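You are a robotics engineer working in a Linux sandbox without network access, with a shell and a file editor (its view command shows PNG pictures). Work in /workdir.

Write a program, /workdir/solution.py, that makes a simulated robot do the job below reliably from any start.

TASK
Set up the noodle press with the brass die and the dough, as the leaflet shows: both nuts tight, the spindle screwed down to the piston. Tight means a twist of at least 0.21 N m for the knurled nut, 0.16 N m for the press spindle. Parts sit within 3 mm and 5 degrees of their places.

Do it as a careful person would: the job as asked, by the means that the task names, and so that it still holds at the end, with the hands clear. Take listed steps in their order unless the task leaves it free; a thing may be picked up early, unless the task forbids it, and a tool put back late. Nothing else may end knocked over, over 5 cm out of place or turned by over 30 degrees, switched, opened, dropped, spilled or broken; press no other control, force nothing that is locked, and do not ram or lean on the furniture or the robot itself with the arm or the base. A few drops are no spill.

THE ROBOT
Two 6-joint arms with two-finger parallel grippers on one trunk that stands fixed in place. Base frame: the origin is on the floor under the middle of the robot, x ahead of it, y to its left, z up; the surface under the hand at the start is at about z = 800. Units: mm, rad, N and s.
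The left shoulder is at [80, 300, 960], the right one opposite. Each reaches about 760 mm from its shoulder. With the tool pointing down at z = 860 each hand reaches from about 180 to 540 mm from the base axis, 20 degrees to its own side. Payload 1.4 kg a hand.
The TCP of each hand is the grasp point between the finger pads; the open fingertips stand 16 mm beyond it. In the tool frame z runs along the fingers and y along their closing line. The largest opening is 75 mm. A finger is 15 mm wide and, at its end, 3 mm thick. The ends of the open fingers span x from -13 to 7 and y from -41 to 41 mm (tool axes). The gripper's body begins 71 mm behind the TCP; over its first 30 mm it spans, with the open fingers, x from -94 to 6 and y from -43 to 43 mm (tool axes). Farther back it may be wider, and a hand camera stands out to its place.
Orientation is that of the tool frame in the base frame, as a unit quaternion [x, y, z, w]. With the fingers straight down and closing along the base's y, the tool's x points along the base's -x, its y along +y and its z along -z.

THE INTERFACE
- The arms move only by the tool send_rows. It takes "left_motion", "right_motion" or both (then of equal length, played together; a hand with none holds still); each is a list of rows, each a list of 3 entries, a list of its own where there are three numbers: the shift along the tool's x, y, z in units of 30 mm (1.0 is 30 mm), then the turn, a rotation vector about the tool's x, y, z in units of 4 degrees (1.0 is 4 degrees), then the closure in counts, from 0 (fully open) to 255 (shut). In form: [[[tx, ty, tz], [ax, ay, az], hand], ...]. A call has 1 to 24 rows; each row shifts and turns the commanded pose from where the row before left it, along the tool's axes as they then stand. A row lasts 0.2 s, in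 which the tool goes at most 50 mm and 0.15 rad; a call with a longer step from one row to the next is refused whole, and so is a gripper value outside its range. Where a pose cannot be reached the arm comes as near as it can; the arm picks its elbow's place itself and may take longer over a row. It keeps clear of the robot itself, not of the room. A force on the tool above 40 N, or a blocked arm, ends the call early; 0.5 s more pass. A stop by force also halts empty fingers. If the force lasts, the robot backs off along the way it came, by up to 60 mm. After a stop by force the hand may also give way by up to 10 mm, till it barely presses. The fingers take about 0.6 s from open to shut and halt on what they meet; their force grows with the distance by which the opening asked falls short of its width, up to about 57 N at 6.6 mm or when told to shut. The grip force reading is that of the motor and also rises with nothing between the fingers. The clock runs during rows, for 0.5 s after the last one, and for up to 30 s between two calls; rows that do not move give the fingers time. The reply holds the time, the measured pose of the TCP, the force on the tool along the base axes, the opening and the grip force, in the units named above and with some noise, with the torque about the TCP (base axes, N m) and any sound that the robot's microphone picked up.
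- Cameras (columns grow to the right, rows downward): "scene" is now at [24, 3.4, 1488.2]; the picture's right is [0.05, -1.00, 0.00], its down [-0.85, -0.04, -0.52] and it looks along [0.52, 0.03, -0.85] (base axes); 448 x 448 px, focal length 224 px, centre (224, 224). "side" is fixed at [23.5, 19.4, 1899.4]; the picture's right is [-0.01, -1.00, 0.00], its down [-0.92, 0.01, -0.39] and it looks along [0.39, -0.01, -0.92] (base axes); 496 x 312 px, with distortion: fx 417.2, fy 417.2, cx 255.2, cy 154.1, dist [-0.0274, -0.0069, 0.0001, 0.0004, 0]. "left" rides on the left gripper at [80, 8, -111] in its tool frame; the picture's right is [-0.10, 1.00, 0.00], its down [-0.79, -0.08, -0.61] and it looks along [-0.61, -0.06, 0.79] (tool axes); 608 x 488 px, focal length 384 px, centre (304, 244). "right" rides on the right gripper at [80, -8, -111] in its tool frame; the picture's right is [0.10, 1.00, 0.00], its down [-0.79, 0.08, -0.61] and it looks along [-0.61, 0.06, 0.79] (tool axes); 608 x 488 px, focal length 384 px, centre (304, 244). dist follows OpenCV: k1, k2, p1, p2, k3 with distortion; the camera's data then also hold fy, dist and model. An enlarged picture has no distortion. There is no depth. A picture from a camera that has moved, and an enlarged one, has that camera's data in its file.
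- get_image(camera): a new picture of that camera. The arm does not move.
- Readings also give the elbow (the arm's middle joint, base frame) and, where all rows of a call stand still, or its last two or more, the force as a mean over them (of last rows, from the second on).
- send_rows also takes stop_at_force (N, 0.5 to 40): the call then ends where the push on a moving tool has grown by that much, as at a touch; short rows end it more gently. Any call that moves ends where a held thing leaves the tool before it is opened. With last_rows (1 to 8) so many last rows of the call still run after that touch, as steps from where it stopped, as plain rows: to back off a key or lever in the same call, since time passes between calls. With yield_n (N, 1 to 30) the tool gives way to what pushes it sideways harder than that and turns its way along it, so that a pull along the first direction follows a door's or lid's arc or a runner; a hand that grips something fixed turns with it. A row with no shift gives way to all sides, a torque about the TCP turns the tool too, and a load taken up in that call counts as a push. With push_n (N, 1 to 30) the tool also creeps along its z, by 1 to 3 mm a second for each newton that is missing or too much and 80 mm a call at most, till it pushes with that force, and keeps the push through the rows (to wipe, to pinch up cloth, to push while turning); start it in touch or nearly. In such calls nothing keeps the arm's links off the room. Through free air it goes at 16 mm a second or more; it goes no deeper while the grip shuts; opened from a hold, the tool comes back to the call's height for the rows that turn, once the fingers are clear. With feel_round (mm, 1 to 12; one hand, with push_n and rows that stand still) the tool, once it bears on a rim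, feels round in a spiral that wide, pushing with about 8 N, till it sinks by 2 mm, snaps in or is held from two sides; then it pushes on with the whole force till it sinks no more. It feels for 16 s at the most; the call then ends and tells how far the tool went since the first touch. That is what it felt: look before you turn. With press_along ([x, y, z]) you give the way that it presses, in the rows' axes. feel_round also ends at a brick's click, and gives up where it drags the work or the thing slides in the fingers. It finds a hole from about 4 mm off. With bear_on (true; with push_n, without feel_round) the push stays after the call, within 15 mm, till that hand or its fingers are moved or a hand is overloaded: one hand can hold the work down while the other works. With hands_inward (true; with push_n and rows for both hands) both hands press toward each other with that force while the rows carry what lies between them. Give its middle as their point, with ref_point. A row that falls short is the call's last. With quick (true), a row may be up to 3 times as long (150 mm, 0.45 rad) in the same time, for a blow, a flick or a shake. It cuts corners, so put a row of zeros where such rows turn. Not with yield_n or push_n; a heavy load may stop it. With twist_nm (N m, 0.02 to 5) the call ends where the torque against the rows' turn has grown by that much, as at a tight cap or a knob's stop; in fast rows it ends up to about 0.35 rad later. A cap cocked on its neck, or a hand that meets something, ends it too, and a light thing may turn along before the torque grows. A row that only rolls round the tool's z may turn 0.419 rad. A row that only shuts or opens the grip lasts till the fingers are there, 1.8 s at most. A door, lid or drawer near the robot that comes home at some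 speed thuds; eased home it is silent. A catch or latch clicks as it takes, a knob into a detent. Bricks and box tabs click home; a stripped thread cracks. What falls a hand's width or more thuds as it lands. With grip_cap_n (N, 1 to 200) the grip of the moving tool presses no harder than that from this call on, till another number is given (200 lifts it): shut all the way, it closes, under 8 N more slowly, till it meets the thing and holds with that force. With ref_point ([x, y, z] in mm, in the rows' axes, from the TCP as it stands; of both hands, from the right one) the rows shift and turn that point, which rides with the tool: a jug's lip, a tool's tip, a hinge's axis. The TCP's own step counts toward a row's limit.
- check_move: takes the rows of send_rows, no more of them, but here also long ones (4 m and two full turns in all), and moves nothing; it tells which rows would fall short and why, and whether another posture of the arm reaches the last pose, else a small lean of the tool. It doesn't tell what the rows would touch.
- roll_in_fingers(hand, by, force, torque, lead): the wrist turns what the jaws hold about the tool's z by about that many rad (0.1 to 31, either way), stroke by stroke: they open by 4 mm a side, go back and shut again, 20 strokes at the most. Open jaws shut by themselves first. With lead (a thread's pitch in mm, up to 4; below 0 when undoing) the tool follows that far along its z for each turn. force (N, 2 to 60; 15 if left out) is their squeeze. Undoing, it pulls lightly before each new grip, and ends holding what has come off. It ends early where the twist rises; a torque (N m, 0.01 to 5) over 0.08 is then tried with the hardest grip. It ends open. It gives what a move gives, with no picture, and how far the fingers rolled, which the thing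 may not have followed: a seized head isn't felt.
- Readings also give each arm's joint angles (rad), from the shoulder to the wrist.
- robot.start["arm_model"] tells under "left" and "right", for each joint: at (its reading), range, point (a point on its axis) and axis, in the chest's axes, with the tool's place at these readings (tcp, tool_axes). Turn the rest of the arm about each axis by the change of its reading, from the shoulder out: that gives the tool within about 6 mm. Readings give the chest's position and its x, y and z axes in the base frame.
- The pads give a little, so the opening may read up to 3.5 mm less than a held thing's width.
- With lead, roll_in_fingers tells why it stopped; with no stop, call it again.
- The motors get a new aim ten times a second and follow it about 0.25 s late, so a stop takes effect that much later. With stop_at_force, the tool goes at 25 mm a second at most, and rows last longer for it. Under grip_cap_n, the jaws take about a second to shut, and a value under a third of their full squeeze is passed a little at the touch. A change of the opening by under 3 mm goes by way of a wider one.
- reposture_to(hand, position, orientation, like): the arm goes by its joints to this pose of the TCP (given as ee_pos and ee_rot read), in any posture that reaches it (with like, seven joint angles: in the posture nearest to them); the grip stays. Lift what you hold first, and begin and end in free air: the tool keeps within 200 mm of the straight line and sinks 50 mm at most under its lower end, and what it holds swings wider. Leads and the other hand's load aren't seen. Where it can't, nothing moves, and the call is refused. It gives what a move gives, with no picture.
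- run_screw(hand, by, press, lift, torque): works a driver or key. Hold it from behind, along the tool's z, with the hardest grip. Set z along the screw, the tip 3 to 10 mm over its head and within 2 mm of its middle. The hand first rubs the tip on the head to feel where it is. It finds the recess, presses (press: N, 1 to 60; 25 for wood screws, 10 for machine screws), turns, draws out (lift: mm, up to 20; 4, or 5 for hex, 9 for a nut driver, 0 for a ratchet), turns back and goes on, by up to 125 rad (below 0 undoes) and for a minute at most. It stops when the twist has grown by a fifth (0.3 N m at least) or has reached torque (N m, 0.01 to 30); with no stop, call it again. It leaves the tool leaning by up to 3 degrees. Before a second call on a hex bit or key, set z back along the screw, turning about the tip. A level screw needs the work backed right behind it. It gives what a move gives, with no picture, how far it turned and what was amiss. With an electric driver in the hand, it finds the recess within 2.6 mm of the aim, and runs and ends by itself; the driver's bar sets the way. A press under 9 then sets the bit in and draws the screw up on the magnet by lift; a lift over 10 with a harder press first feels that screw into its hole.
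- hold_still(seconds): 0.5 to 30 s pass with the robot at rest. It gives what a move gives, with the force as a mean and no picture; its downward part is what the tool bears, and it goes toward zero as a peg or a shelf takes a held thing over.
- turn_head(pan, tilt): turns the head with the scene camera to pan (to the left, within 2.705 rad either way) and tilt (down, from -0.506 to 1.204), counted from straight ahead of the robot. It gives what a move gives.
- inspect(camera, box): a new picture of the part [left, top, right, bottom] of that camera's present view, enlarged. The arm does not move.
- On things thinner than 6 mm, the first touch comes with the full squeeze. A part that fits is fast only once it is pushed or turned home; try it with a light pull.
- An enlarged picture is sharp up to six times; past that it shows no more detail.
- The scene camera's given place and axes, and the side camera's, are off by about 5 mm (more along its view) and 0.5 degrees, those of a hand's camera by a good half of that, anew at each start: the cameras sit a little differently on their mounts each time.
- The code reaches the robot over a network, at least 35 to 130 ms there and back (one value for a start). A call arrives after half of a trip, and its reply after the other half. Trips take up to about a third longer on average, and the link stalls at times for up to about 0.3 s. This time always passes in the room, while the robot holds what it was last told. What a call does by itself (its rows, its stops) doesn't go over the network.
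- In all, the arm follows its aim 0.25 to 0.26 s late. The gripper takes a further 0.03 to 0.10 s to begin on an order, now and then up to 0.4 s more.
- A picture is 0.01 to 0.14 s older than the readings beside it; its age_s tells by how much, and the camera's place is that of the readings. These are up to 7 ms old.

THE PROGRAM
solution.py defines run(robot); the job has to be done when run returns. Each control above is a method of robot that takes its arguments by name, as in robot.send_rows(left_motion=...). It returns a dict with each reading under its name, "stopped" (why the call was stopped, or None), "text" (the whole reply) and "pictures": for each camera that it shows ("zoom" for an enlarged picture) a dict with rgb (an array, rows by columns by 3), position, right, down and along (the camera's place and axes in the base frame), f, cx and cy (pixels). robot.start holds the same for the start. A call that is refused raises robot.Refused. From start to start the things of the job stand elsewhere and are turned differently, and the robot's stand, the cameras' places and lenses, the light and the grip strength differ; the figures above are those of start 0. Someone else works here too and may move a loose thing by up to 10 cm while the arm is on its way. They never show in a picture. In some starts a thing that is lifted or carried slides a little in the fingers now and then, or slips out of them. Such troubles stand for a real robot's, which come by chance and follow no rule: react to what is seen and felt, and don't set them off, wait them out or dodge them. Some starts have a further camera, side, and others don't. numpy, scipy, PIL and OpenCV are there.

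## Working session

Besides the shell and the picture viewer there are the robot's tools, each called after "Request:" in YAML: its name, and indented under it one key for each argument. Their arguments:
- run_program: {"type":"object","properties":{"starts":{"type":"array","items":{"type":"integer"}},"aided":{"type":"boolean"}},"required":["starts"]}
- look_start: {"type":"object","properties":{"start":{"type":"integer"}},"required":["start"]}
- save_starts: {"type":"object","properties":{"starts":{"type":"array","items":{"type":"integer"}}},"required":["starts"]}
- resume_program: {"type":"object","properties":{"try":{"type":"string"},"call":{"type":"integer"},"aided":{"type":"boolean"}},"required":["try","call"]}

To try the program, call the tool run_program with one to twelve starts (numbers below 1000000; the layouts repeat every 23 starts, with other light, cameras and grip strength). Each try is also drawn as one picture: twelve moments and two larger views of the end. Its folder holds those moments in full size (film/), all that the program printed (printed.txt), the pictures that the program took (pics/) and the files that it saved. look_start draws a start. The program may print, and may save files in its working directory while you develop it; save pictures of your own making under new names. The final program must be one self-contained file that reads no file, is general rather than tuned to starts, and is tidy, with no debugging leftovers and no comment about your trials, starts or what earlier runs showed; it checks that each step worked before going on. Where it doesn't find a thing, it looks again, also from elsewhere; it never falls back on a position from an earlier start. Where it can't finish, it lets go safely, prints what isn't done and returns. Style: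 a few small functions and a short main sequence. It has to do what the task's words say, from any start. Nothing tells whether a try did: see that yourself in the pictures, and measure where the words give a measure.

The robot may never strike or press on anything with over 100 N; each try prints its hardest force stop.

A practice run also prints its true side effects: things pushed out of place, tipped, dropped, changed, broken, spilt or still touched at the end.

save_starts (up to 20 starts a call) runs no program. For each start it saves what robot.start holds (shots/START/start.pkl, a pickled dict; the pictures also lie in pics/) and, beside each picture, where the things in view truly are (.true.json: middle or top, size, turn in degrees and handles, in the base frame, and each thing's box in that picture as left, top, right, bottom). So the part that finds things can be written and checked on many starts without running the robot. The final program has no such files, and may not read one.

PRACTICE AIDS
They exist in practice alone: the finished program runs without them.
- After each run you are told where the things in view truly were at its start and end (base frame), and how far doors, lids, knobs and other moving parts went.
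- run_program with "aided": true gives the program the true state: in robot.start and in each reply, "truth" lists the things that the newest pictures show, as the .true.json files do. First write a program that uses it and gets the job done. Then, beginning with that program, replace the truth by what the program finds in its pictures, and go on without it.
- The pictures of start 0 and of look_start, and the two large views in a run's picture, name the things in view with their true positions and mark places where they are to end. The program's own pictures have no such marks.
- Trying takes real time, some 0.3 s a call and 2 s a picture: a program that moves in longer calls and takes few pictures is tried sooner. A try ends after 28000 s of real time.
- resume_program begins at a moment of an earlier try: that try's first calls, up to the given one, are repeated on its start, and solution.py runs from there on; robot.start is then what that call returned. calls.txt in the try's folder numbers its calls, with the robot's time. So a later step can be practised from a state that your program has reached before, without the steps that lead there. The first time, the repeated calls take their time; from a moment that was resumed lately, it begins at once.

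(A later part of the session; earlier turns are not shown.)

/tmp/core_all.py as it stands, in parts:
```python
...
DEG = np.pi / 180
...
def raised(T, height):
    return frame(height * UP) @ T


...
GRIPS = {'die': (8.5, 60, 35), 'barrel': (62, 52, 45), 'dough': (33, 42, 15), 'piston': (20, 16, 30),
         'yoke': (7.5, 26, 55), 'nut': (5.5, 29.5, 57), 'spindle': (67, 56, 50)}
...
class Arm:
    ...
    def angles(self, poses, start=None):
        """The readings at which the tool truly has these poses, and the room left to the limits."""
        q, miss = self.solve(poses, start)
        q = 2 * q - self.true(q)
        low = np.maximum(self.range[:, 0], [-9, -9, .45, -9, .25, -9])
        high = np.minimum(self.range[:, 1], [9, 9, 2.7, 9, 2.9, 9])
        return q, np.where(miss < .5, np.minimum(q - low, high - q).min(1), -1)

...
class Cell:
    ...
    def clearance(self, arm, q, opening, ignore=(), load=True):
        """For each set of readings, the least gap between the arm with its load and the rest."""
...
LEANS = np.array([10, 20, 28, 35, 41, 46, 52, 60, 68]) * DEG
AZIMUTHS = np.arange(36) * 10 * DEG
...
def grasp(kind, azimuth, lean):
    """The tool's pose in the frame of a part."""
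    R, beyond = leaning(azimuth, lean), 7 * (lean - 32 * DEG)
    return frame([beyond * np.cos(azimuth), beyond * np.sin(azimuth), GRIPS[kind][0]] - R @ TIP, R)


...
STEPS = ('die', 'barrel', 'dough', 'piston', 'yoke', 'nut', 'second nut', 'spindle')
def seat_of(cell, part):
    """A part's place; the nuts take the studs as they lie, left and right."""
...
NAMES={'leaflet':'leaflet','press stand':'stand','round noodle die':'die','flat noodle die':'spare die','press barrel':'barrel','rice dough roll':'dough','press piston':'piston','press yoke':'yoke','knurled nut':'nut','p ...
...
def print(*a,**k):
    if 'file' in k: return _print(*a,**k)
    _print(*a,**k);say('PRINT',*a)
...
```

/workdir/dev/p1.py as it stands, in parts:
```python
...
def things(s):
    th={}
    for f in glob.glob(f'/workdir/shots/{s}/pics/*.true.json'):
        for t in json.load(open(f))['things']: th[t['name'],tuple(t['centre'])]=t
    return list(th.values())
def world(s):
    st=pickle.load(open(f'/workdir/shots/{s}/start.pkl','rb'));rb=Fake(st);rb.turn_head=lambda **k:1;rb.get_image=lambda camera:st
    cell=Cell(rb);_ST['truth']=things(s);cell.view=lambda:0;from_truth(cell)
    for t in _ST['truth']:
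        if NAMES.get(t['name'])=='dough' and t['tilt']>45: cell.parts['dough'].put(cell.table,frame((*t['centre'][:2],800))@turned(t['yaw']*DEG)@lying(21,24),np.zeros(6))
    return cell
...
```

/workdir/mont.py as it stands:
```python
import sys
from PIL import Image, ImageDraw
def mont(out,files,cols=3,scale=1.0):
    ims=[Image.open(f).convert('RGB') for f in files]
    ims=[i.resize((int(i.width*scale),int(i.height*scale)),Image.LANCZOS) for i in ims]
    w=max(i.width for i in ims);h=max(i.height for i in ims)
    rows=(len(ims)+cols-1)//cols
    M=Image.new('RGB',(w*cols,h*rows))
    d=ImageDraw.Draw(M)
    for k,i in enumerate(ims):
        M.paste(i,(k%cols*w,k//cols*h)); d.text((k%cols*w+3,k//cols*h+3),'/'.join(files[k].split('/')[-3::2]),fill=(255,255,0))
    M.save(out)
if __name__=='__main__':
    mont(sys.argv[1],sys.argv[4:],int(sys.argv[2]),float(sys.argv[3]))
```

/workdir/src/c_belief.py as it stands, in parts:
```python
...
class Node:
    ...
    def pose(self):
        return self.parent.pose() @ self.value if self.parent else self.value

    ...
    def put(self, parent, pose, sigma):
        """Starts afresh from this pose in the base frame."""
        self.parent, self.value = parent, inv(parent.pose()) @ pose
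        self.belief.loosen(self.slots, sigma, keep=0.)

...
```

```bash
cd /workdir; cat src/j_screw.py src/k_job.py; cat dev/tail.py dev/m8.py
```

```text
# ---------------------------------------------------------------- screwing

STROKE_TWIST = .3                       # ends a stroke, N m
MARGIN = .27                            # the twist read must pass the tight one by this: the joints rub


def arc(tool, axis, angle, sink=0., step=7 * DEG):
    """The poses of a tool that swings about an upright axis and sinks meanwhile."""
    shares = np.linspace(0, 1, int(abs(angle) / step) + 2)[1:]
    return [frame(axis - sink * s * UP) @ turned(angle * s) @ frame(-axis) @ tool for s in shares]


def swing(arm, poses, **options):
    """Swings the hand along an arc. Returns why it stopped, if it did, and how far it turned."""
    start = arm.pose()
    stopped = arm.follow(arm.angles(poses, arm.q)[0], **options)
    return stopped, rotvec(arm.pose()[:3, :3] @ start[:3, :3].T)[2]


def note_on_thread(part, seat, level, angle):
    """Notes that a part stands on its thread at this level and heading."""
    pose, spindle = seat.pose(level), part.kind == 'spindle'
    part.put(seat.stand, pose @ turned(angle - heading(pose)), spread(.4, .8, .3 + spindle, 3 * spindle))


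def start_thread(cell, arm, part, seat):
    """Sets the held part on its thread, turns it under light pressure until a pull shows that it
    has taken, and lets go."""
    for attempt in range(4):
        hover(cell, arm, part, seat)
        arm.rise(seat.touch - 8 - seat.level(part), speed=4, free=False)
        if attempt:
            arm.wiggle(2 * attempt)
        axis = seat.pose(0)[:3, 3]
        q, room = arm.angles(arc(arm.pose(), axis, -120 * DEG, step=10.1 * DEG), arm.q)
        free = (room > 0) & (cell.clearance(arm, q, arm.opening + 16, load=False) > 2)
        angle = -10 * DEG * max(np.cumprod(free).sum(), 3)
        swing(arm, arc(arm.pose(), axis, angle, sink=5), free=False, twist_nm=STROKE_TWIST)
        arm.rise(9, speed=4, free=False)
        part.loosen(spread(.7, 1.5, 1.5, .5))
        sight(cell, arm, part, seat.pose(seat.touch)[:3, 3])
        if seat.level(part) < seat.touch + 3:
            arm.resync()
            open_round(arm, part, 19)
            note_on_thread(part, seat, seat.level(part), heading(part.pose()))
            arm.held = None
            arm.rise(35, 12)
            return sight(cell, arm, part, part.middle())
    raise Failed(f'the {part.name} does not take on its thread')


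def strain(arm, axis, target, span):
    """Turns on in small steps until the twist read about the axis reaches the target.
    Returns the highest twist and how far the hand turned."""
    start, peak = arm.pose(), 0.
    for pose in arc(start, axis, -span, step=1.5 * DEG):
        swing(arm, [pose], free=False)
        peak = max(peak, (arm.torque + np.cross(arm.pose()[:3, 3] - axis, arm.force) / 1000)[2])
        if peak >= target:
            break
    angle = rotvec(arm.pose()[:3, :3] @ start[:3, :3].T)[2]
    arm.resync()
    return peak, angle


def tighten(cell, part, seat):
    """Turns a part down its thread, stroke by stroke, until it is measured to be tight."""
    (pitch, tight), nut = THREADS[part.kind], part.kind == 'nut'
    arm, lean, first, last = plan_strokes(cell, part)

    def azimuth():                      # the spindle's handle is gripped squarely, lengthwise or across
        return first if nut else first + 10 * DEG - (first + 10 * DEG - heading(part.pose())) % (np.pi / 2)

    def tool(angle):
        return frame(seat.pose(seat.level(part))[:3, 3]) @ grasp(part.kind, angle, lean)

    cell.use(arm)
    open_round(arm, part, 19)
    approach(cell, arm, part, inv(part.pose()) @ tool(azimuth()))
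    lefts, stopped, strained = [], None, 0
    for stroke in range(60):
        start, axis, left = azimuth(), seat.pose(0)[:3, 3], seat.level(part) - seat.rest
        down, peak = left < .5 + pitch / 2, 0.
        lefts.append(left)
        if not down and stroke > 7 and lefts[-8] - left < pitch / 4:
            break
        arm.grip(0, GRIPS[part.kind][2])
        if arm.opening < 10:
            raise Failed(f'the grip on the {part.name} missed')
        if stopped or (down and stroke > 3 and lefts[-4] - left < pitch / 10):
            peak, angle = strain(arm, axis, tight + MARGIN, (40 if nut else 12) * DEG)
            stopped, strained = None, strained + down
        else:
            poses = arc(tool(start), axis, last - start, pitch * (start - last) / (2 * np.pi),
                        (3.5 if left < .2 + pitch / 3 else 7) * DEG)
            stopped, angle = swing(arm, poses, free=False, twist_nm=STROKE_TWIST)
        open_round(arm, part, 19)
        if peak >= tight + MARGIN * (1 if strained < 3 else .6):
            if not down:
                break
            return arm.rise(35, 12)
        note_on_thread(part, seat, seat.level(part) + pitch * angle / (2 * np.pi), heading(part.pose()) + angle)
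        swing(arm, arc(tool(start + angle), axis, azimuth() - start - angle))
        sight(cell, arm, part, part.middle())
        lower(arm, tool(azimuth()), 3)
    raise Failed(f'the {part.name} does not go down tight')


# ---------------------------------------------------------------- the job

STEPS = ('die', 'barrel', 'dough', 'piston', 'yoke', 'nut', 'second nut', 'spindle')


def seat_of(cell, part):
    """A part's place; the nuts take the studs as they lie, left and right."""
    stand = cell.parts['stand']
    if part.kind != 'nut':
        return Seat(stand, part.kind)
    other = cell.parts['second nut' if part.name == 'nut' else 'nut']
    if part.parent is stand:
        side = part.value[0, 3]
    elif other.parent is stand:
        side = -other.value[0, 3]
    else:
        side = stand.pose()[1, 0] * (part.pose()[1, 3] - (other if other.known else stand).pose()[1, 3])
    return Seat(stand, 'nut', np.copysign(POST, side))


def fetch(cell, part):
    """Finds a part and picks it up so that it can go to its seat. Returns the arm and the seat."""
    if not part.known:
        look_around(cell, part)
    seat = seat_of(cell, part)
    move, *later = plan_moves(cell, part, seat.pose(seat.release))
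    if later:
        take(cell, move.arm, part, move.hold)
        set_down(cell, move.arm, move.goal)
        move = plan_moves(cell, part, seat.pose(seat.release))[0]
        if move.goal[2, 3] < TABLE + 50:
            raise Failed(f'the {part.name} lies awkwardly')
    take(cell, move.arm, part, move.hold)
    seat.spot = inv(seat.stand.pose()) @ raised(move.goal, -seat.release)
    return move.arm, seat


def in_place(cell, part):
    """Looks from both sides and from above whether a part is in its seat or on its thread."""
    if part.parent is not cell.parts['stand']:
        return False
    if part.kind == 'dough':            # let go deep in the barrel; the piston's level will bear it out
        return True
    for arm in cell.arms:
        cell.park(arm)
    corners, seat = apply(part.pose(), part.corners()), seat_of(cell, part)
    views = [cell.view(arm, np.r_[corners - 25, corners + 25]) for arm in (None, *cell.arms)]
    if max(cell.match(view, [part, *cell.press()], stray=SLIDE) for view in views) < FOUND:
        part.parent = None
        return False
    top = seat.touch if part.kind in THREADS else seat.rest
    return highest(part, seat) < top + 3 and norm(part.pose()[:2, 3] - seat.pose(0)[:2, 3]) < 3.5


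def install(cell, part):
    """Brings one part to its place, from wherever it is, and screws it tight if it has a thread."""
    if not in_place(cell, part):
        survey(cell)
        arm, seat = fetch(cell, part)
        (start_thread if part.kind in THREADS else insert)(cell, arm, part, seat)
        if part.kind not in THREADS and not in_place(cell, part):
            raise Failed(f'the {part.name} is not seated')
    if part.kind in THREADS:
        tighten(cell, part, seat_of(cell, part))


def clear_hands(cell):
    """Sets down what a hand holds, opens it and takes it aside."""
    for arm in cell.arms:
        if arm.held:
            arm.rise(25)
            put_aside(cell, arm)
        elif arm is cell.busy:
            arm.grip(min(arm.opening + 30, 75))
            arm.rise(40)
        cell.park(arm)


def persist(cell, step):
    """Tries a step several times; tells whether it was done."""
    for _ in range(6):
        try:
            step()
            return True
        except (Failed, cell.robot.Refused) as trouble:
            print('trouble:', trouble)
            try:
                clear_hands(cell)
            except (Failed, cell.robot.Refused) as more:
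                print('trouble:', more)
    return False


def run(robot):
    cell = Cell(robot)
    for arm in cell.arms:
        arm.resync()
        arm.glide(frame((400, 300 * arm.side, 1050), leaning(0, 25 * DEG)), 40)
    for done, name in enumerate(STEPS):
        if not persist(cell, lambda: install(cell, cell.parts[name])):
            print('not done:', ', '.join(STEPS[done:]))
            break
    persist(cell, lambda: clear_hands(cell))


# ================================================================ DEV
_print=print
import pickle,sys,types,time,base64,zlib,io,traceback
np.set_printoptions(precision=2,suppress=True,linewidth=170)
_LOG=[];_TXT=open('log.txt','w');_N=[0];_ST={}
def say(*a):
    print('%5.0f #%d'%(_ST.get('t',0),_N[0]),*a,file=_TXT,flush=True)
class Spy:
    def __init__(s,r): s._r=r; s.start=r.start; s.Refused=r.Refused
    def __getattr__(s,n):
        f=getattr(s._r,n)
        def g(**k):
            r=f(**k);_N[0]+=1;_ST['t']=r.get('time_s',_ST.get('t',0));_ST['reply']=r
            if 'push_n' in k or 'twist_nm' in k: _ST['felt']=[l for l in r['text'].split('\n') if not l.startswith(('left_','right_','time_s','chest','head'))]
            if r.get('truth'): _ST['truth']=r['truth']
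            if r.get('pictures'): _ST['pic']=list(r['pictures'].values())[0]
            if r.get('stopped'): say('STOP',r['stopped'][:70])
            if 'heard' in r or 'sound' in r: say('SOUND',r.get('heard'),r.get('sound'))
            elif any(w in r.get('text','') for w in ('thud','click','crack')): say('TEXT',[l for l in r['text'].split('\n') if any(w in l for w in ('thud','click','crack'))])
            return r
        return g
class _P(pickle.Pickler):
    def persistent_id(s,o):
        if isinstance(o,Spy): return 'robot'
        if isinstance(o,(type,types.FunctionType)) and globals().get(o.__name__) is o and o.__module__==Spy.__module__: return o.__name__
class _U(pickle.Unpickler):
    def persistent_load(s,i): return s.robot if i=='robot' else globals()[i]
    def find_class(s,m,n):
        if n=='_make': return _make
        return super().find_class(m,n)
def _make(c): return object.__new__(c)
def _reduce(s,o):
    if isinstance(o,(Cell,Belief,Node,Arm,Solid)): return _make,(type(o),),o.__dict__
    return NotImplemented
_P.reducer_override=_reduce
def _dumps(o):
    sys.modules.setdefault(_make.__module__,types.ModuleType(_make.__module__))._make=_make
    b=io.BytesIO();p=_P(b);pid=p.persistent_id;p.dump(o);return b.getvalue()
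_P.persistent_id=lambda s,o,f=_P.persistent_id: None if o is _make else f(s,o)
def _loads(b,robot=None):
    u=_U(io.BytesIO(b));u.robot=robot;return u.load()
def checkpoint(cell,tag):
    cell.lenses={k:dict(f=v['f'],rgb=np.zeros(v['rgb'].shape[:2]+(0,))) for k,v in cell.lenses.items()}
    open(f'ck_{tag}.pkl','wb').write(_dumps((cell,_N[0])));say('CHECKPOINT',tag)
def _draw(v,text,flip):
    im=np.ascontiguousarray(v.rgb[...,::-1])
    if hasattr(v,'last'):
        for u,w in zip(v.last[0].pixel,v.last[1]): cv2.circle(im,tuple(int(x) for x in u*8),6,(0,255,255) if w>.3 else (0,0,255),-1,cv2.LINE_AA,3)
    if flip: im=np.ascontiguousarray(im[::-1,::-1])
    cv2.putText(im,text,(3,14),0,.5,(255,0,255),1,cv2.LINE_AA);return im
def _last(v):
    v.wide=False
    if v.tries:
        v.last=min(v.tries[-2:],key=lambda t:abs(t[1].mean()-v.result[0]));v.wide=len(v.tries)>1 and v.last is v.tries[-1]
    v.tries=[]
_match=Cell.match
def _m(self,view,parts,*A,**K):
    if _ST.get('quiet'): q=_match(self,view,parts,*A,**K);view.tries=[];return q
    rel=lambda:[apply(inv(view.camera.pose()),p.pose()[:3,3]) for p in parts]
    state=_dumps(self) if _ST.get('keep') else None
    a=rel();q=_match(self,view,parts,*A,**K);_last(view);b=rel();names='+'.join(p.name for p in parts)
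    cam=getattr(view.camera.parent,'name','scene');k=len(_LOG)
    say('  fit',k,cam[0],'f%d'%view.f,parts[0].name+'+'*(len(parts)>1),'q %.2f own %.2f'%view.result[:2],'z %.1f'%(norm(view.last[2]) if hasattr(view,'last') else -1)+'W'*view.wide,*[np.round(y-x,1) for x,y in zip(a[:2],b)])
    cv2.imwrite('f%03d.jpg'%k,_draw(view,f'{k} {parts[0].name} {q:.2f}',cam!='scene'))
    _LOG.append(1)
    if state: pickle.dump(dict(state=state,pic=dict(rgb=view.rgb,f=view.f,cx=view.centre[0]+.5,cy=view.centre[1]+.5),cam=cam,parts=[p.name for p in parts]),open('s%03d.pkl'%k,'wb'))
    return q
Cell.match=_m
_line=Arm.line_up
def _s(self,tool,point,tol):
    n=_N[0];a=self.offset(tool,point)[0];_line(self,tool,point,tol)
    say('  line_up',_N[0]-n,a.round(1),'->',self.offset(tool,point)[0].round(1))
Arm.line_up=_s
_lower=lower
def lower(arm,tool,*a):
    n=_N[0];_lower(arm,tool,*a);say('  lower',_N[0]-n,(apply(arm.pose(),TIP)-apply(tool,TIP)).round(1))
NAMES={'leaflet':'leaflet','press stand':'stand','round noodle die':'die','flat noodle die':'spare die','press barrel':'barrel','rice dough roll':'dough','press piston':'piston','press yoke':'yoke','knurled nut':'nut','press spindle':'spindle','spindle block':'block','dough board':'board'}
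def from_truth(cell):
    cell.view()
    for t in {(t['name'],t['name']=='knurled nut' and tuple(t['centre'])):t for t in cell.robot.start.get('truth',[])+_ST['truth']}.values():
        n=NAMES.get(t['name'])
        if not n: continue
        if n=='nut' and cell.parts[n].known: n='second nut'
        cell.parts[n].put(cell.table,frame((*t['centre'][:2],t['foot_top_z'][0]))@turned(t['yaw']*DEG),spread(4,0 if t['foot_top_z'][0]<802 else .7,2*(n=='spindle'),2 if n in('stand','yoke','spindle','block','board') else 0))
def run(robot):
    try: dev(Spy(robot))
    except Exception: say(traceback.format_exc());print('EXC')

_send=Arm.send
def _sd(self,aims,**k):
    r=_send(self,aims,**k)
    with open('joints.txt','a') as f: print(_N[0],self.side,*self.solve(self.aim,self.q)[0][0].round(4),*self.q.round(4),*self.force,*self.torque,file=f)
    return r
Arm.send=_sd
_grip=Arm.grip
def _g(self,o,*a,**k):
    _grip(self,o,*a,**k);say('  grip',o,'->',self.opening,_ST['reply'][self.name+'_gripper_force'],'F',self.force)
Arm.grip=_g
def truth(cell,*names):
    if 'truth' not in _ST: return
    cell.view();say('TRUTH',*[(t['name'][-5:],t['centre'][:2],t.get('yaw'),t.get('tilt'),t.get('foot_top_z')[0]) for t in _ST.get('truth',[]) if NAMES.get(t['name']) in names])

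def print(*a,**k):
    if 'file' in k: return _print(*a,**k)
    _print(*a,**k);say('PRINT',*a)
def wrap(name,before=None,after=None):
    f=globals()[name]
    def g(*a,**k):
        if before: before(*a,**k)
        r=f(*a,**k)
        if after: after(r,*a,**k)
        return r
    globals()[name]=g
def _off(cell,part):
    s=seat_of(cell,part);return (inv(s.pose(0))@part.pose())[:3,3].round(1),'tilt %.1f'%(tilt(part.pose())/DEG)
wrap('swing',after=lambda r,arm,poses,**k:'twist_nm' in k and say('  swing',len(poses),'did',round(r[1]/DEG),'M %.2f'%arm.torque[2],'STOP' if r[0] else ''))
wrap('strain',after=lambda r,arm,*a:say('STRAIN %.2f after %.0f'%(r[0],r[1]/DEG),arm.opening))
wrap('plan_strokes',after=lambda r,*a:say('STROKES',r[0].name,np.array(r[1:])/DEG))
wrap('plan_moves',after=lambda r,cell,part,goal:say('PLAN',part.name,*['%.2f %s %d'%(m.merit,m.arm.name,round(180-tilt(m.hold)/DEG)) for m in r],r[0].goal[:3,3].round() if len(r)>1 else ''))
wrap('in_place',after=lambda r,cell,part:part.parent is cell.parts['stand'] and say('PLACE',part.name,r,*_off(cell,part)))
wrap('install',before=lambda cell,part:checkpoint(cell,'%s_%d'%(part.name.replace(' ','_'),_N[0])),after=lambda r,cell,part:(say('DONE',part.name,*_off(cell,part)),truth(cell,part.kind)))
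wrap('note_on_thread',before=lambda part,seat,level,angle:say('  level %.2f'%level))
wrap('put_aside',before=lambda cell,arm:say('ASIDE',arm.held.name))
wrap('look_around',before=lambda cell,part:say('LOOK AROUND',part.name))
_survey=survey;_mosaic=Cell.mosaic;_search=search
def _mo(self):
    v=_mosaic(self);pic=lambda v:dict(rgb=v.rgb,f=v.f,cx=v.centre[0]+.5,cy=v.centre[1]+.5);k=_ST['mo']=_ST.get('mo',-1)+1
    cv2.imwrite('mosaic%d.jpg'%k,v.rgb[...,::-1])
    if not k: pickle.dump(dict(state=_dumps(self),pic=pic(v),wide=pic(self.view())),open('mosaic.pkl','wb'))
    return v
Cell.mosaic=_mo
def search(cell,view,part,rests):
    r=_search(cell,view,part,rests);_ST.setdefault('found',[]).append('%s %d %s'%(part.name,r[0]*100,r[1][:2,3].round().astype(int)));return r
def survey(cell):
    _ST['quiet']=1;_ST['found']=[];t=time.process_time()
    try: _survey(cell)
    finally: _ST['quiet']=0;say('SURVEY %.0fs'%(time.process_time()-t),*_ST['found'],'unknown',[p.name for p in cell.parts.values() if not p.known])
def dev(robot): _run(robot)
```

```bash
cd /workdir; cat dev/p1.py; echo ------; cat dev/sim.py; echo ------; cat dev/d3.py; echo -----; cat dev/lib.py; cat lg.sh; ls shots runs
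```

```text
from lib import *
import json
def things(s):
    th={}
    for f in glob.glob(f'/workdir/shots/{s}/pics/*.true.json'):
        for t in json.load(open(f))['things']: th[t['name'],tuple(t['centre'])]=t
    return list(th.values())
def world(s):
    st=pickle.load(open(f'/workdir/shots/{s}/start.pkl','rb'));rb=Fake(st);rb.turn_head=lambda **k:1;rb.get_image=lambda camera:st
    cell=Cell(rb);_ST['truth']=things(s);cell.view=lambda:0;from_truth(cell)
    for t in _ST['truth']:
        if NAMES.get(t['name'])=='dough' and t['tilt']>45: cell.parts['dough'].put(cell.table,frame((*t['centre'][:2],800))@turned(t['yaw']*DEG)@lying(21,24),np.zeros(6))
    return cell
if __name__=='__main__':
  plan_moves.__globals__['say']=lambda *a:0
  for s in map(int,sys.argv[1:]):
    cell=world(s);out=[];t=time.time()
    for n in STEPS:
        p=cell.parts[n]
        if not p.known: out.append('?');continue
        seat=seat_of(cell,p)
        try: out.append(n[:3]+' '+'+'.join('%d%s%d'%(m.merit*100,m.arm.name[0],round(180-tilt(m.hold)/DEG)) for m in plan_moves(cell,p,seat.pose(seat.release))))
        except Failed as e: out.append('FAIL')
        p.put(cell.parts['stand'],seat.pose(seat.rest),np.zeros(6))
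        if p.kind in THREADS:
            try: a,l,f,e=plan_strokes(cell,p);out[-1]+='(%s%d,%d)'%(a.name[0],round(l/DEG),round((f-e)/DEG))
            except Failed: out[-1]+='(FAIL)'
    print(s,*out,'%.0fs'%(time.time()-t),flush=True)
------
"offline smoke test: a kinematic fake robot with blank pictures"
import sys,os,pickle,json,numpy as np
from scipy.spatial.transform import Rotation as Rot
os.makedirs('/tmp/simrun',exist_ok=True);os.chdir('/tmp/simrun')
G={'__name__':'solution'};exec(compile(open('/workdir/solution.py').read(),'/workdir/solution.py','exec'),G)
class R:
    class Refused(Exception): pass
    def __init__(s,n):
        s.start=pickle.load(open(f'/workdir/shots/{n}/start.pkl','rb'));s.st={k:v for k,v in s.start.items() if k not in('pictures','arm_model','text')}
        th={}
        for f in ('scene','left','right','side'):
            p=f'/workdir/shots/{n}/pics/000_{f}.true.json'
            if os.path.exists(p):
                for t in json.load(open(p))['things']: th[t['name'],tuple(t['centre'])]=t
        s.truth=list(th.values());s.T={h:G['frame'](s.st[h+'_ee_pos'],Rot.from_quat(s.st[h+'_ee_rot']).as_matrix()) for h in('left','right')}
        s.M={h:np.linalg.inv(s.T[h])@G['camera_pose'](s.start['pictures'][h]) for h in s.T}
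    def rep(s):
        for h,T in s.T.items(): s.st[h+'_ee_pos']=T[:3,3];s.st[h+'_ee_rot']=Rot.from_matrix(T[:3,:3]).as_quat()
        return dict(s.st,text='')
    def send_rows(s,**k):
        for h in s.T:
            for t,a,c in k.get(h+'_motion',[]):
                assert np.linalg.norm(t)*30<=50 and np.linalg.norm(a)*4*np.pi/180<=.15
                s.T[h]=s.T[h]@G['frame'](np.array(t)*30,G['rot'](np.radians(a)*4));s.st[h+'_opening']=75*(1-c/255) if c<255 else send_hook(s,h);s.st['time_s']+=.2
        s.st['time_s']+=.5;return s.rep()
    def turn_head(s,**k): return s.rep()
    def hold_still(s,**k): return s.rep()
    def reposture_to(s,hand,position,orientation,like=None): s.T[hand]=G['frame'](position,Rot.from_quat(orientation).as_matrix());return s.rep()
    def pic(s,c):
        p=dict(s.start['pictures'][c]);p['rgb']=p['rgb']*0+100
        if c in s.T:
            T=s.T[c]@s.M[c];p.update(position=T[:3,3],right=T[:3,0],down=T[:3,1],along=T[:3,2])
        return p
    def get_image(s,camera): return dict(pictures={camera:s.pic(camera)},truth=s.truth)
    def inspect(s,camera,box): return dict(pictures={'zoom':s.pic(camera)},truth=s.truth)
_loc=G['Arm'].locate;G['Arm'].locate=lambda s,r,j=None:_loc(s,r);G['FRICTION']*=.02
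def _fit(v,*a,**k): v.result=(.6,.6,0);return .6
G['fit']=_fit
_grip=G['Arm'].grip;_init=G['Cell'].__init__;CELL=[]
def init(s,r): _init(s,r);CELL.append(s)
G['Cell'].__init__=init
def send_hook(rb,h):
    c=CELL[-1];arm=c.arms[h=='right'];p=min((p for p in c.known() if p.kind in G['GRIPS']),key=lambda p:np.linalg.norm(G['apply'](p.pose(),G['GRIPS'][p.kind][0]*G['UP'])-G['apply'](arm.pose(),G['TIP'])))
    return G['GRIPS'][p.kind][1]-1
G['run'](R(int(sys.argv[1])));print(open('log.txt').read()[-int(sys.argv[2]) if len(sys.argv)>2 else -3000:])
------
from d2 import *
import time
G=align.__globals__
def run_one(r,show=False):
    cell,views,T=tiles_of(r);out=[];t0=time.time();log={}
    _al=align
    def al(v,p,*a): 
        x=_al(v,p,*a);log.setdefault(p[0].name,[]).append((x[0],p[0].pose()));return x
    G['align']=al
    def conf(cell,part,camera=None):
        G['align']=_al;v=views[3] if part.kind=='leaflet' else max(views[:3],key=lambda v:-norm(v.project(part.pose()[:3,3])-v.centre));q=cell.match(v,[part],FOUND);G['align']=al;return q>=FOUND
    G['confirm']=conf
    for n in SEARCH_ORDER:
        p=cell.parts[n];ok=locate(cell,views[3:] if n=='leaflet' else views[:3],p)
        ts=[t['centre'][:2] for t in T if {**NAMES,'leaflet':'leaflet'}.get(t['name'])==p.kind]
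        err=lambda P:min([norm(apply(P,[0,0,p.corners()[:,2].max()/2])[:2]-t) for t in ts]+[999])
        good=max([q for q,P in log.get(n,[]) if err(P)<25]+[0]);bad=max([q for q,P in log.get(n,[]) if err(P)>=25]+[0])
        out.append('%s%s %d/%d'%(n[:5],'' if ok and err(p.pose())<25 else '!!' if ok else '??',good*100,bad*100))
    G['align']=_al;print(r,'%.0fs'%(time.time()-t0),*out,sep=' | ',flush=True)
for r in sys.argv[1:]: run_one(r)
-----
import glob,pickle,os,sys
sys.path.insert(0,'/workdir/dev')
_src=''.join(open(f).read() for f in sorted(glob.glob('/workdir/src/[a-z]_*.py')))
_t=open('/workdir/dev/tail.py').read().replace("open('log.txt','w')","sys.stdout").replace("Cell.match=_m\n","")
open('/tmp/core_all.py','w').write(_src+_t)
exec(compile(_src+_t,'/tmp/core_all.py','exec'))
from vis0 import tile
def draw(v,k=1,flip=False,crop=None,text=None,last=None):
    im=cv2.resize(np.ascontiguousarray(v.rgb[...,::-1]),None,fx=k,fy=k,interpolation=cv2.INTER_CUBIC)
    for e,m,_ in (last or ([v.last] if hasattr(v,'last') else [])):
        for u,w in zip(e.pixel,m): cv2.circle(im,tuple(int(x) for x in ((u+.5)*k-.5)*8),7,(0,255,255) if w>.3 else (0,0,255),-1,cv2.LINE_AA,3)
    if crop: im=im[int(crop[1]*k):int(crop[3]*k),int(crop[0]*k):int(crop[2]*k)]
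    if flip: im=im[::-1,::-1]
    im=np.ascontiguousarray(im)
    if text: cv2.putText(im,text,(3,12),0,.45,(255,0,255),1,cv2.LINE_AA)
    return im
def load(run,k):
    d=pickle.load(open(glob.glob(f'/workdir/runs/{run}*/s{k:03d}.pkl')[0],'rb'));cell=_loads(d['state'])
    cam=cell.head if d['cam']=='scene' else cell.arms[d['cam']=='right'].camera
    return cell,View(d['pic'],cam),[cell.parts[n] for n in d['parts']]
class Fake:
    def __init__(s,start): s.start=start
def shape_fit(shots,kind,build,g,free,sched=(14,10,7,5,4,3,3,3),out='/workdir/v/a.png',cols=3,k=1,tiltsig=.3):
    "shots: list of (cell,view,part); part pose is free in each"
    g=dict(g)
    for it,reach in enumerate(sched):
        H=np.eye(len(free))*.5;b=np.zeros(len(free));keep=[]
        for cell,v,p in shots:
            SHAPES[kind]=build(g);E=Edges(v,[p],cell.known(but=[p])+cell.arms);E.colour[:]='any'
            off,st=v.nearest_edges(E,reach);w=st/(1+(off/(.3*reach))**2)**2;v.last=E,w,0
            T=p.pose();Jp=(E.normal[:,:,None]*E.jacobian(v)).sum(1)[:,p.slots]
            eye=apply(inv(T),v.camera.pose()[:3,3]);pts=lambda g:np.vstack([e[:,:3] for s in build(g) for e in s.edges(eye)])
            P0=pts(g);loc=apply(inv(T),E.point);idx=norm(loc[:,None]-P0).argmin(1);Jg=[]
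            for n in free:
                P1=pts({**g,n:g[n]+1e-4});Jg.append(((v.project(apply(T,P1[idx]))-E.pixel)*E.normal).sum(1)/1e-4 if len(P1)==len(P0) else 0*w)
            Jg=np.array(Jg).T.reshape(len(w),-1)*(it>0);p.acc=getattr(p,'acc',np.zeros(6))
            pw=1/spread(5,5,tiltsig,3)**2*4
            A=np.linalg.inv(Jp.T@(w[:,None]*Jp)+np.diag(pw));B=Jp.T@(w[:,None]*Jg);c=Jp.T@(w*off)-pw*p.acc
            H+=Jg.T@(w[:,None]*Jg)-B.T@A@B;b+=Jg.T@(w*off)-B.T@A@c;keep.append((A,B,c))
        dg=np.linalg.solve(H,b)
        for (cell,v,p),(A,B,c) in zip(shots,keep): d=A@(c-B@dg);p.acc=p.acc+d;p.value=p.changed(p.value,d)
        for n,d in zip(free,dg): g[n]+=d
    print(kind,{n:round(float(g[n]),2) for n in g},[round(float(v.last[1].mean()),2) for _,v,_ in shots])
    return g,[draw(v,k,flip=True) for _,v,_ in shots]
__all__=[k for k in globals() if not k.startswith('__')]
#!/bin/bash
# lg.sh runprefix start [grep -v pattern]
sed 's/\. / /g; s/\.\]/]/g; s/  */ /g; s/\[ /[/g; s/ \]/]/g; s/\(\.[0-9][0-9]\)[0-9]*/\1/g' runs/$1*_start$2/log.txt | grep -v -E "${3:-^$}" | cut -c1-${W:-200}
runs:
002_start1
003_start0
004_start0
005_start0
005_start12
005_start2
006_start2
007_start0
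008_start12
008_start2
009_start12
010_start12
010_start2
011_start12
012_start12
013_start12
013_start2
014_start12
014_start16
014_start18
014_start7
015_start18
016_start0
017_start12
017_start16
017_start18
017_start7
018_start12
018_start16
018_start18
018_start7
019_start1
019_start12
019_start3
019_start6
020_start1
021_start12

shots:
0
1
10
11
12
13
14
15
16
17
18
19
2
3
4
5
6
7
8
9
```

```bash
cd /workdir/dev; cat > p2.py <<'E'
from p1 import *
for s in map(int,sys.argv[1:]):
    print(s,*['%s %s y%d t%d;'%(NAMES.get(t['name'],t['name']),np.round(t['centre']).astype(int),t.get('yaw',0),t.get('tilt',0)) for t in things(s)])
E
python3 p2.py 5 10 15; cd ..; python3 mont.py v/a.png 3 1.3 shots/5/pics/000_scene.png shots/10/pics/000_scene.png shots/15/pics/000_scene.png
```

```text
5 stand [506   7 895] y176 t0; die [317 431 810] y70 t0; barrel [494 245 842] y99 t0; dough [539 343 824] y-87 t0; piston [277 163 817] y-54 t0; yoke [ 342 -250  809] y-38 t0; nut [ 398 -105  808] y-111 t0; nut [335 -97 808] y-175 t0; spindle [ 541 -156  854] y-80 t0; spare die [350 255 810] y-90 t0; board [460 360 804] y-86 t0; block [ 541 -156  822] y-95 t0; steel bowl [ 590 -495  830] y90 t0; leaflet [726 195 933] y-92 t0; round chopping block [ 470 -660  825] y90 t0; tea towel [700 618 803] y0 t0;
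    0 #0 PRINT 5 stand [506   7 895] y176 t0; die [317 431 810] y70 t0; barrel [494 245 842] y99 t0; dough [539 343 824] y-87 t0; piston [277 163 817] y-54 t0; yoke [ 342 -250  809] y-38 t0; nut [ 398 -105  808] y-111 t0; nut [335 -97 808] y-175 t0; spindle [ 541 -156  854] y-80 t0; spare die [350 255 810] y-90 t0; board [460 360 804] y-86 t0; block [ 541 -156  822] y-95 t0; steel bowl [ 590 -495  830] y90 t0; leaflet [726 195 933] y-92 t0; round chopping block [ 470 -660  825] y90 t0; tea towel [700 618 803] y0 t0;
10 stand [556  -4 895] y-81 t0; die [350 364 810] y67 t0; barrel [477 145 842] y-96 t0; dough [576 213 824] y39 t0; piston [406 134 817] y91 t0; yoke [ 426 -250  809] y-71 t0; nut [342  -8 808] y-37 t0; nut [407  67 808] y-55 t0; spindle [ 612 -190  854] y-72 t0; spare die [400 205 810] y-90 t0; board [510 310 804] y-86 t0; block [ 612 -190  822] y-87 t0; steel bowl [ 640 -545  830] y90 t0; round chopping block [ 520 -710  825] y90 t0; leaflet [809 134 933] y-103 t0; tea towel [750 568 803] y0 t0;
    0 #0 PRINT 10 stand [556  -4 895] y-81 t0; die [350 364 810] y67 t0; barrel [477 145 842] y-96 t0; dough [576 213 824] y39 t0; piston [406 134 817] y91 t0; yoke [ 426 -250  809] y-71 t0; nut [342  -8 808] y-37 t0; nut [407  67 808] y-55 t0; spindle [ 612 -190  854] y-72 t0; spare die [400 205 810] y-90 t0; board [510 310 804] y-86 t0; block [ 612 -190  822] y-87 t0; steel bowl [ 640 -545  830] y90 t0; round chopping block [ 520 -710  825] y90 t0; leaflet [809 134 933] y-103 t0; tea towel [750 568 803] y0 t0;
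15 stand [450 -94 895] y10 t0; die [301 189 810] y-149 t0; barrel [ 405 -272  842] y174 t0; dough [576  50 821] y-87 t90; piston [546 145 817] y-143 t0; yoke [ 357 -434  809] y-94 t0; nut [ 497 -249  808] y31 t0; nut [287 -43 808] y148 t0; spindle [ 456 -376  854] y-55 t0; block [ 456 -376  822] y-70 t0; spare die [300  55 810] y-90 t0; board [493  47 804] y-92 t0; tea towel [650 418 803] y0 t0; leaflet [726 -37 933] y-90 t0;
    0 #0 PRINT 15 stand [450 -94 895] y10 t0; die [301 189 810] y-149 t0; barrel [ 405 -272  842] y174 t0; dough [576  50 821] y-87 t90; piston [546 145 817] y-143 t0; yoke [ 357 -434  809] y-94 t0; nut [ 497 -249  808] y31 t0; nut [287 -43 808] y148 t0; spindle [ 456 -376  854] y-55 t0; block [ 456 -376  822] y-70 t0; spare die [300  55 810] y-90 t0; board [493  47 804] y-92 t0; tea towel [650 418 803] y0 t0; leaflet [726 -37 933] y-90 t0;
```

View /workdir/v/a.png

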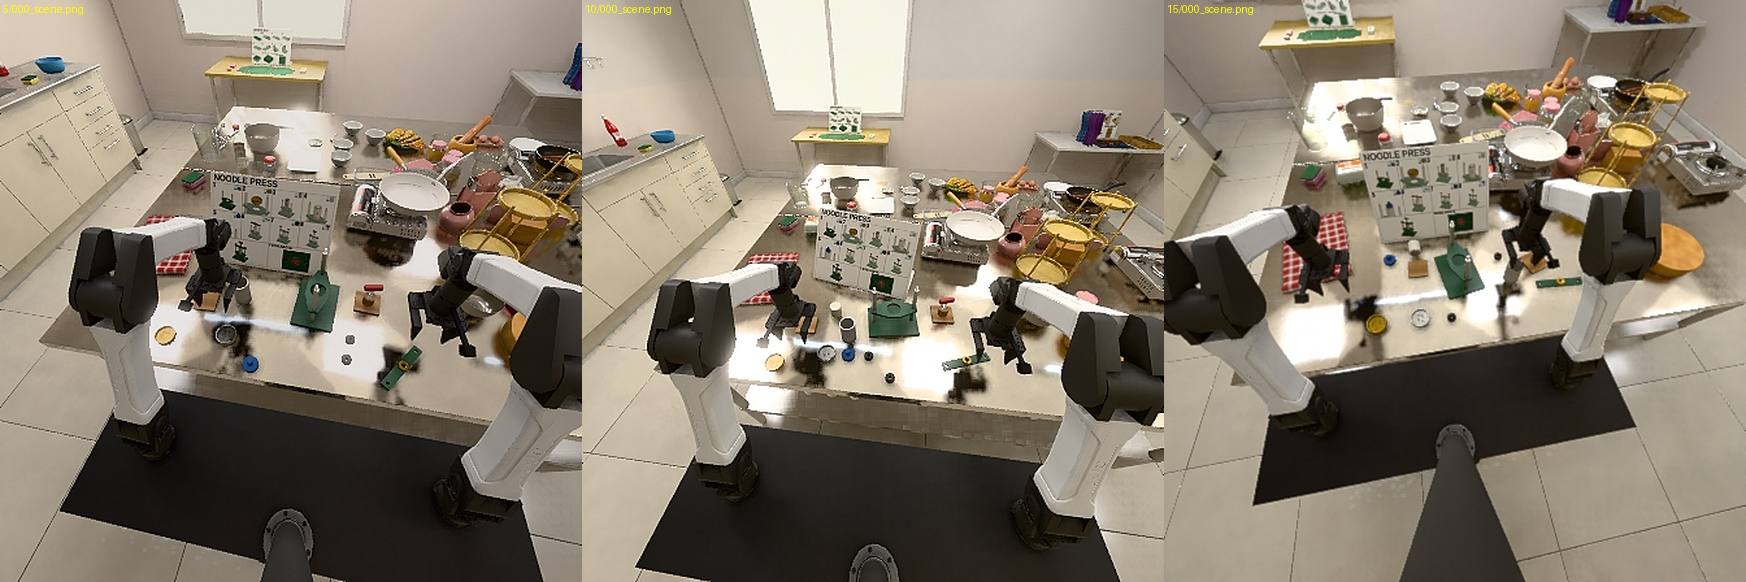

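```bash
cd /workdir/dev; cat > p3.py <<'E'
from p1 import *
import builtins
def show(cell,p,pose,gap=16,head=25):
  for arm in cell.arms:
    tools=pose@np.array([grasp(p.kind,a,l) for l in LEANS for a in AZIMUTHS])
    q,room=arm.angles(tools);r2=arm.angles(raised(tools,head))[1];cl=cell.clearance(arm,q,min(GRIPS[p.kind][1]+gap,75),[p],load=False)
    for i,l in enumerate(LEANS):
        row=[(a,room[i*36+a],r2[i*36+a],cl[i*36+a]) for a in range(-12,13) for a in [a%36]]
        if any(r>0 for _,r,_,_ in row): builtins.print(arm.name[0],round(l/DEG),*['%d:%d/%d'%((a+18)%36-18,min(r,r2+.1)*100,min(c,30)) for a,r,r2,c in row if r>0])
s=int(sys.argv[1]);cell=world(s);builtins.print(cell.arms[0].range.round(2).tolist())
for n in STEPS:
    p=cell.parts[n];seat=seat_of(cell,p)
    if n==sys.argv[2]: show(cell,p,seat.pose(seat.release));builtins.print('take');show(cell,p,p.pose(),30,40) if len(sys.argv)>3 else 0;break
    p.put(cell.parts['stand'],seat.pose(seat.rest),np.zeros(6))
E
python3 p3.py 5 nut; python3 p3.py 10 die
```

```text
[[-2.58, 3.02], [-1.54, 2.06], [0.03, 3.05], [-1.54, 1.54], [0.03, 3.11], [-2.06, 2.06]]
l 52 12:23/21
l 60 11:38/21 12:66/21
l 68 10:29/21 11:45/21 12:62/19
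r 46 -12:-90/21
r 52 -12:42/21 -11:10/21
r 60 -12:78/21 -11:61/21 -10:28/21
r 68 -12:78/19 -11:59/21 -10:42/21 -9:15/21
take
[[-2.58, 3.02], [-1.54, 2.06], [0.03, 3.05], [-1.54, 1.54], [0.03, 3.11], [-2.06, 2.06]]
l 35 1:-90/-1 2:21/0 3:36/-9 4:44/-16 5:46/-16 6:43/-11 7:35/-5 8:19/0 9:-90/-1
l 41 0:-10/-12 1:39/-9 2:57/-6 3:66/-18 4:71/-23 5:73/-17 6:71/-10 7:65/-4 8:55/-1 9:36/0 10:-90/-1
l 46 0:34/-18 1:60/-14 2:74/-9 3:83/-21 4:88/-24 5:90/-18 6:88/-10 7:83/-2 8:73/-2 9:58/2 10:30/-2
l 52 -1:7/-17 0:56/-26 1:70/-17 2:84/-11 3:99/-20 4:106/-17 5:107/-15 6:105/-9 7:98/-5 8:83/0 9:69/6 10:53/0 11:-90/-5
l 60 -1:35/-16 0:46/-24 1:60/-16 2:77/-24 3:94/-21 4:99/-12 5:98/-17 6:100/-8 7:93/-4 8:76/3 9:59/11 10:46/3 11:35/-4
l 68 -1:22/-11 0:35/-17 1:52/-12 2:70/-28 3:90/-20 4:84/-13 5:83/-15 6:85/-10 7:89/0 8:69/7 9:51/12 10:35/7 11:22/0
r 28 11:-90/-6
r 35 7:-90/-5 8:25/0 9:40/-1 10:48/0 11:51/-5 12:50/-11
r 41 6:-90/-10 7:40/-4 8:58/-1 9:68/0 10:74/-1 11:76/-4 12:75/-10
r 46 6:32/-10 7:59/-2 8:75/-2 9:85/2 10:91/-2 11:93/-2 12:92/-10
r 52 5:-90/-15 6:54/-9 7:67/-5 8:81/0 9:96/6 10:107/0 11:110/-5 12:109/-9
r 60 5:34/-17 6:44/-8 7:57/-4 8:73/3 9:91/11 10:98/3 11:96/-4 12:97/-8
r 68 5:21/-15 6:33/-10 7:48/0 8:66/7 9:86/12 10:83/7 11:81/0 12:82/-10
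take
```

```bash
cd /workdir/dev; sed -i 's/range(-12,13) for a in \[a%36\]/range(36)/; s/(a+18)%36-18/a/' p3.py; python3 p3.py 5 nut | tail -n +2;  python3 p3.py 7 nut | tail -n +2
```

```text
l 46 13:-90/22 14:18/22 15:27/22 16:26/16 17:14/13 18:-90/13
l 52 12:23/21 13:47/22 14:59/22 15:64/18 16:63/10 17:57/7 18:44/-1 19:13/1
l 60 11:38/21 12:66/21 13:82/22 14:90/20 15:94/14 16:93/5 17:89/-5 18:79/-18 19:62/-15 20:28/2
l 68 10:29/21 11:45/21 12:62/19 13:82/18 14:102/16 15:109/8 16:110/2 17:98/-9 18:78/-27 19:59/-24 20:42/0 21:13/8
r 46 19:-90/13 20:12/16 21:23/22 22:22/22 23:9/22 24:-90/21
r 52 18:16/-1 19:44/7 20:56/10 21:62/18 22:61/22 23:55/22 24:42/21 25:10/21
r 60 17:33/-15 18:63/-18 19:79/-5 20:88/5 21:92/14 22:92/20 23:87/22 24:78/21 25:61/21 26:28/21
r 68 16:25/0 17:45/-24 18:62/-27 19:81/-9 20:102/2 21:111/8 22:111/16 23:99/18 24:78/19 25:59/21 26:42/21 27:15/21
take
l 60 28:-90/21 29:19/21 30:29/21 31:27/22 32:11/20
l 68 27:27/21 28:53/21 29:65/21 30:69/19 31:68/18 32:62/16 33:46/8 34:6/2
r 41 0:26/18 1:22/18 2:6/20 3:-90/22 33:-90/22 34:-2/20 35:20/18
r 46 0:58/13 1:56/13 2:49/16 3:33/22 4:-90/22 32:-90/22 33:28/22 34:46/16 35:55/13
r 52 0:84/-1 1:82/7 2:76/10 3:64/18 4:44/22 5:-90/22 31:-90/22 32:37/22 33:61/18 34:74/10 35:81/1
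r 60 0:109/-18 1:107/-5 2:95/5 3:77/14 4:61/20 5:46/22 31:40/22 32:58/20 33:74/14 34:92/2 35:107/-15
r 68 0:96/-27 1:97/-9 2:91/2 3:71/8 4:52/16 5:36/18 6:22/19 30:13/19 31:34/18 32:49/16 33:68/8 34:88/0 35:98/-24
take
```

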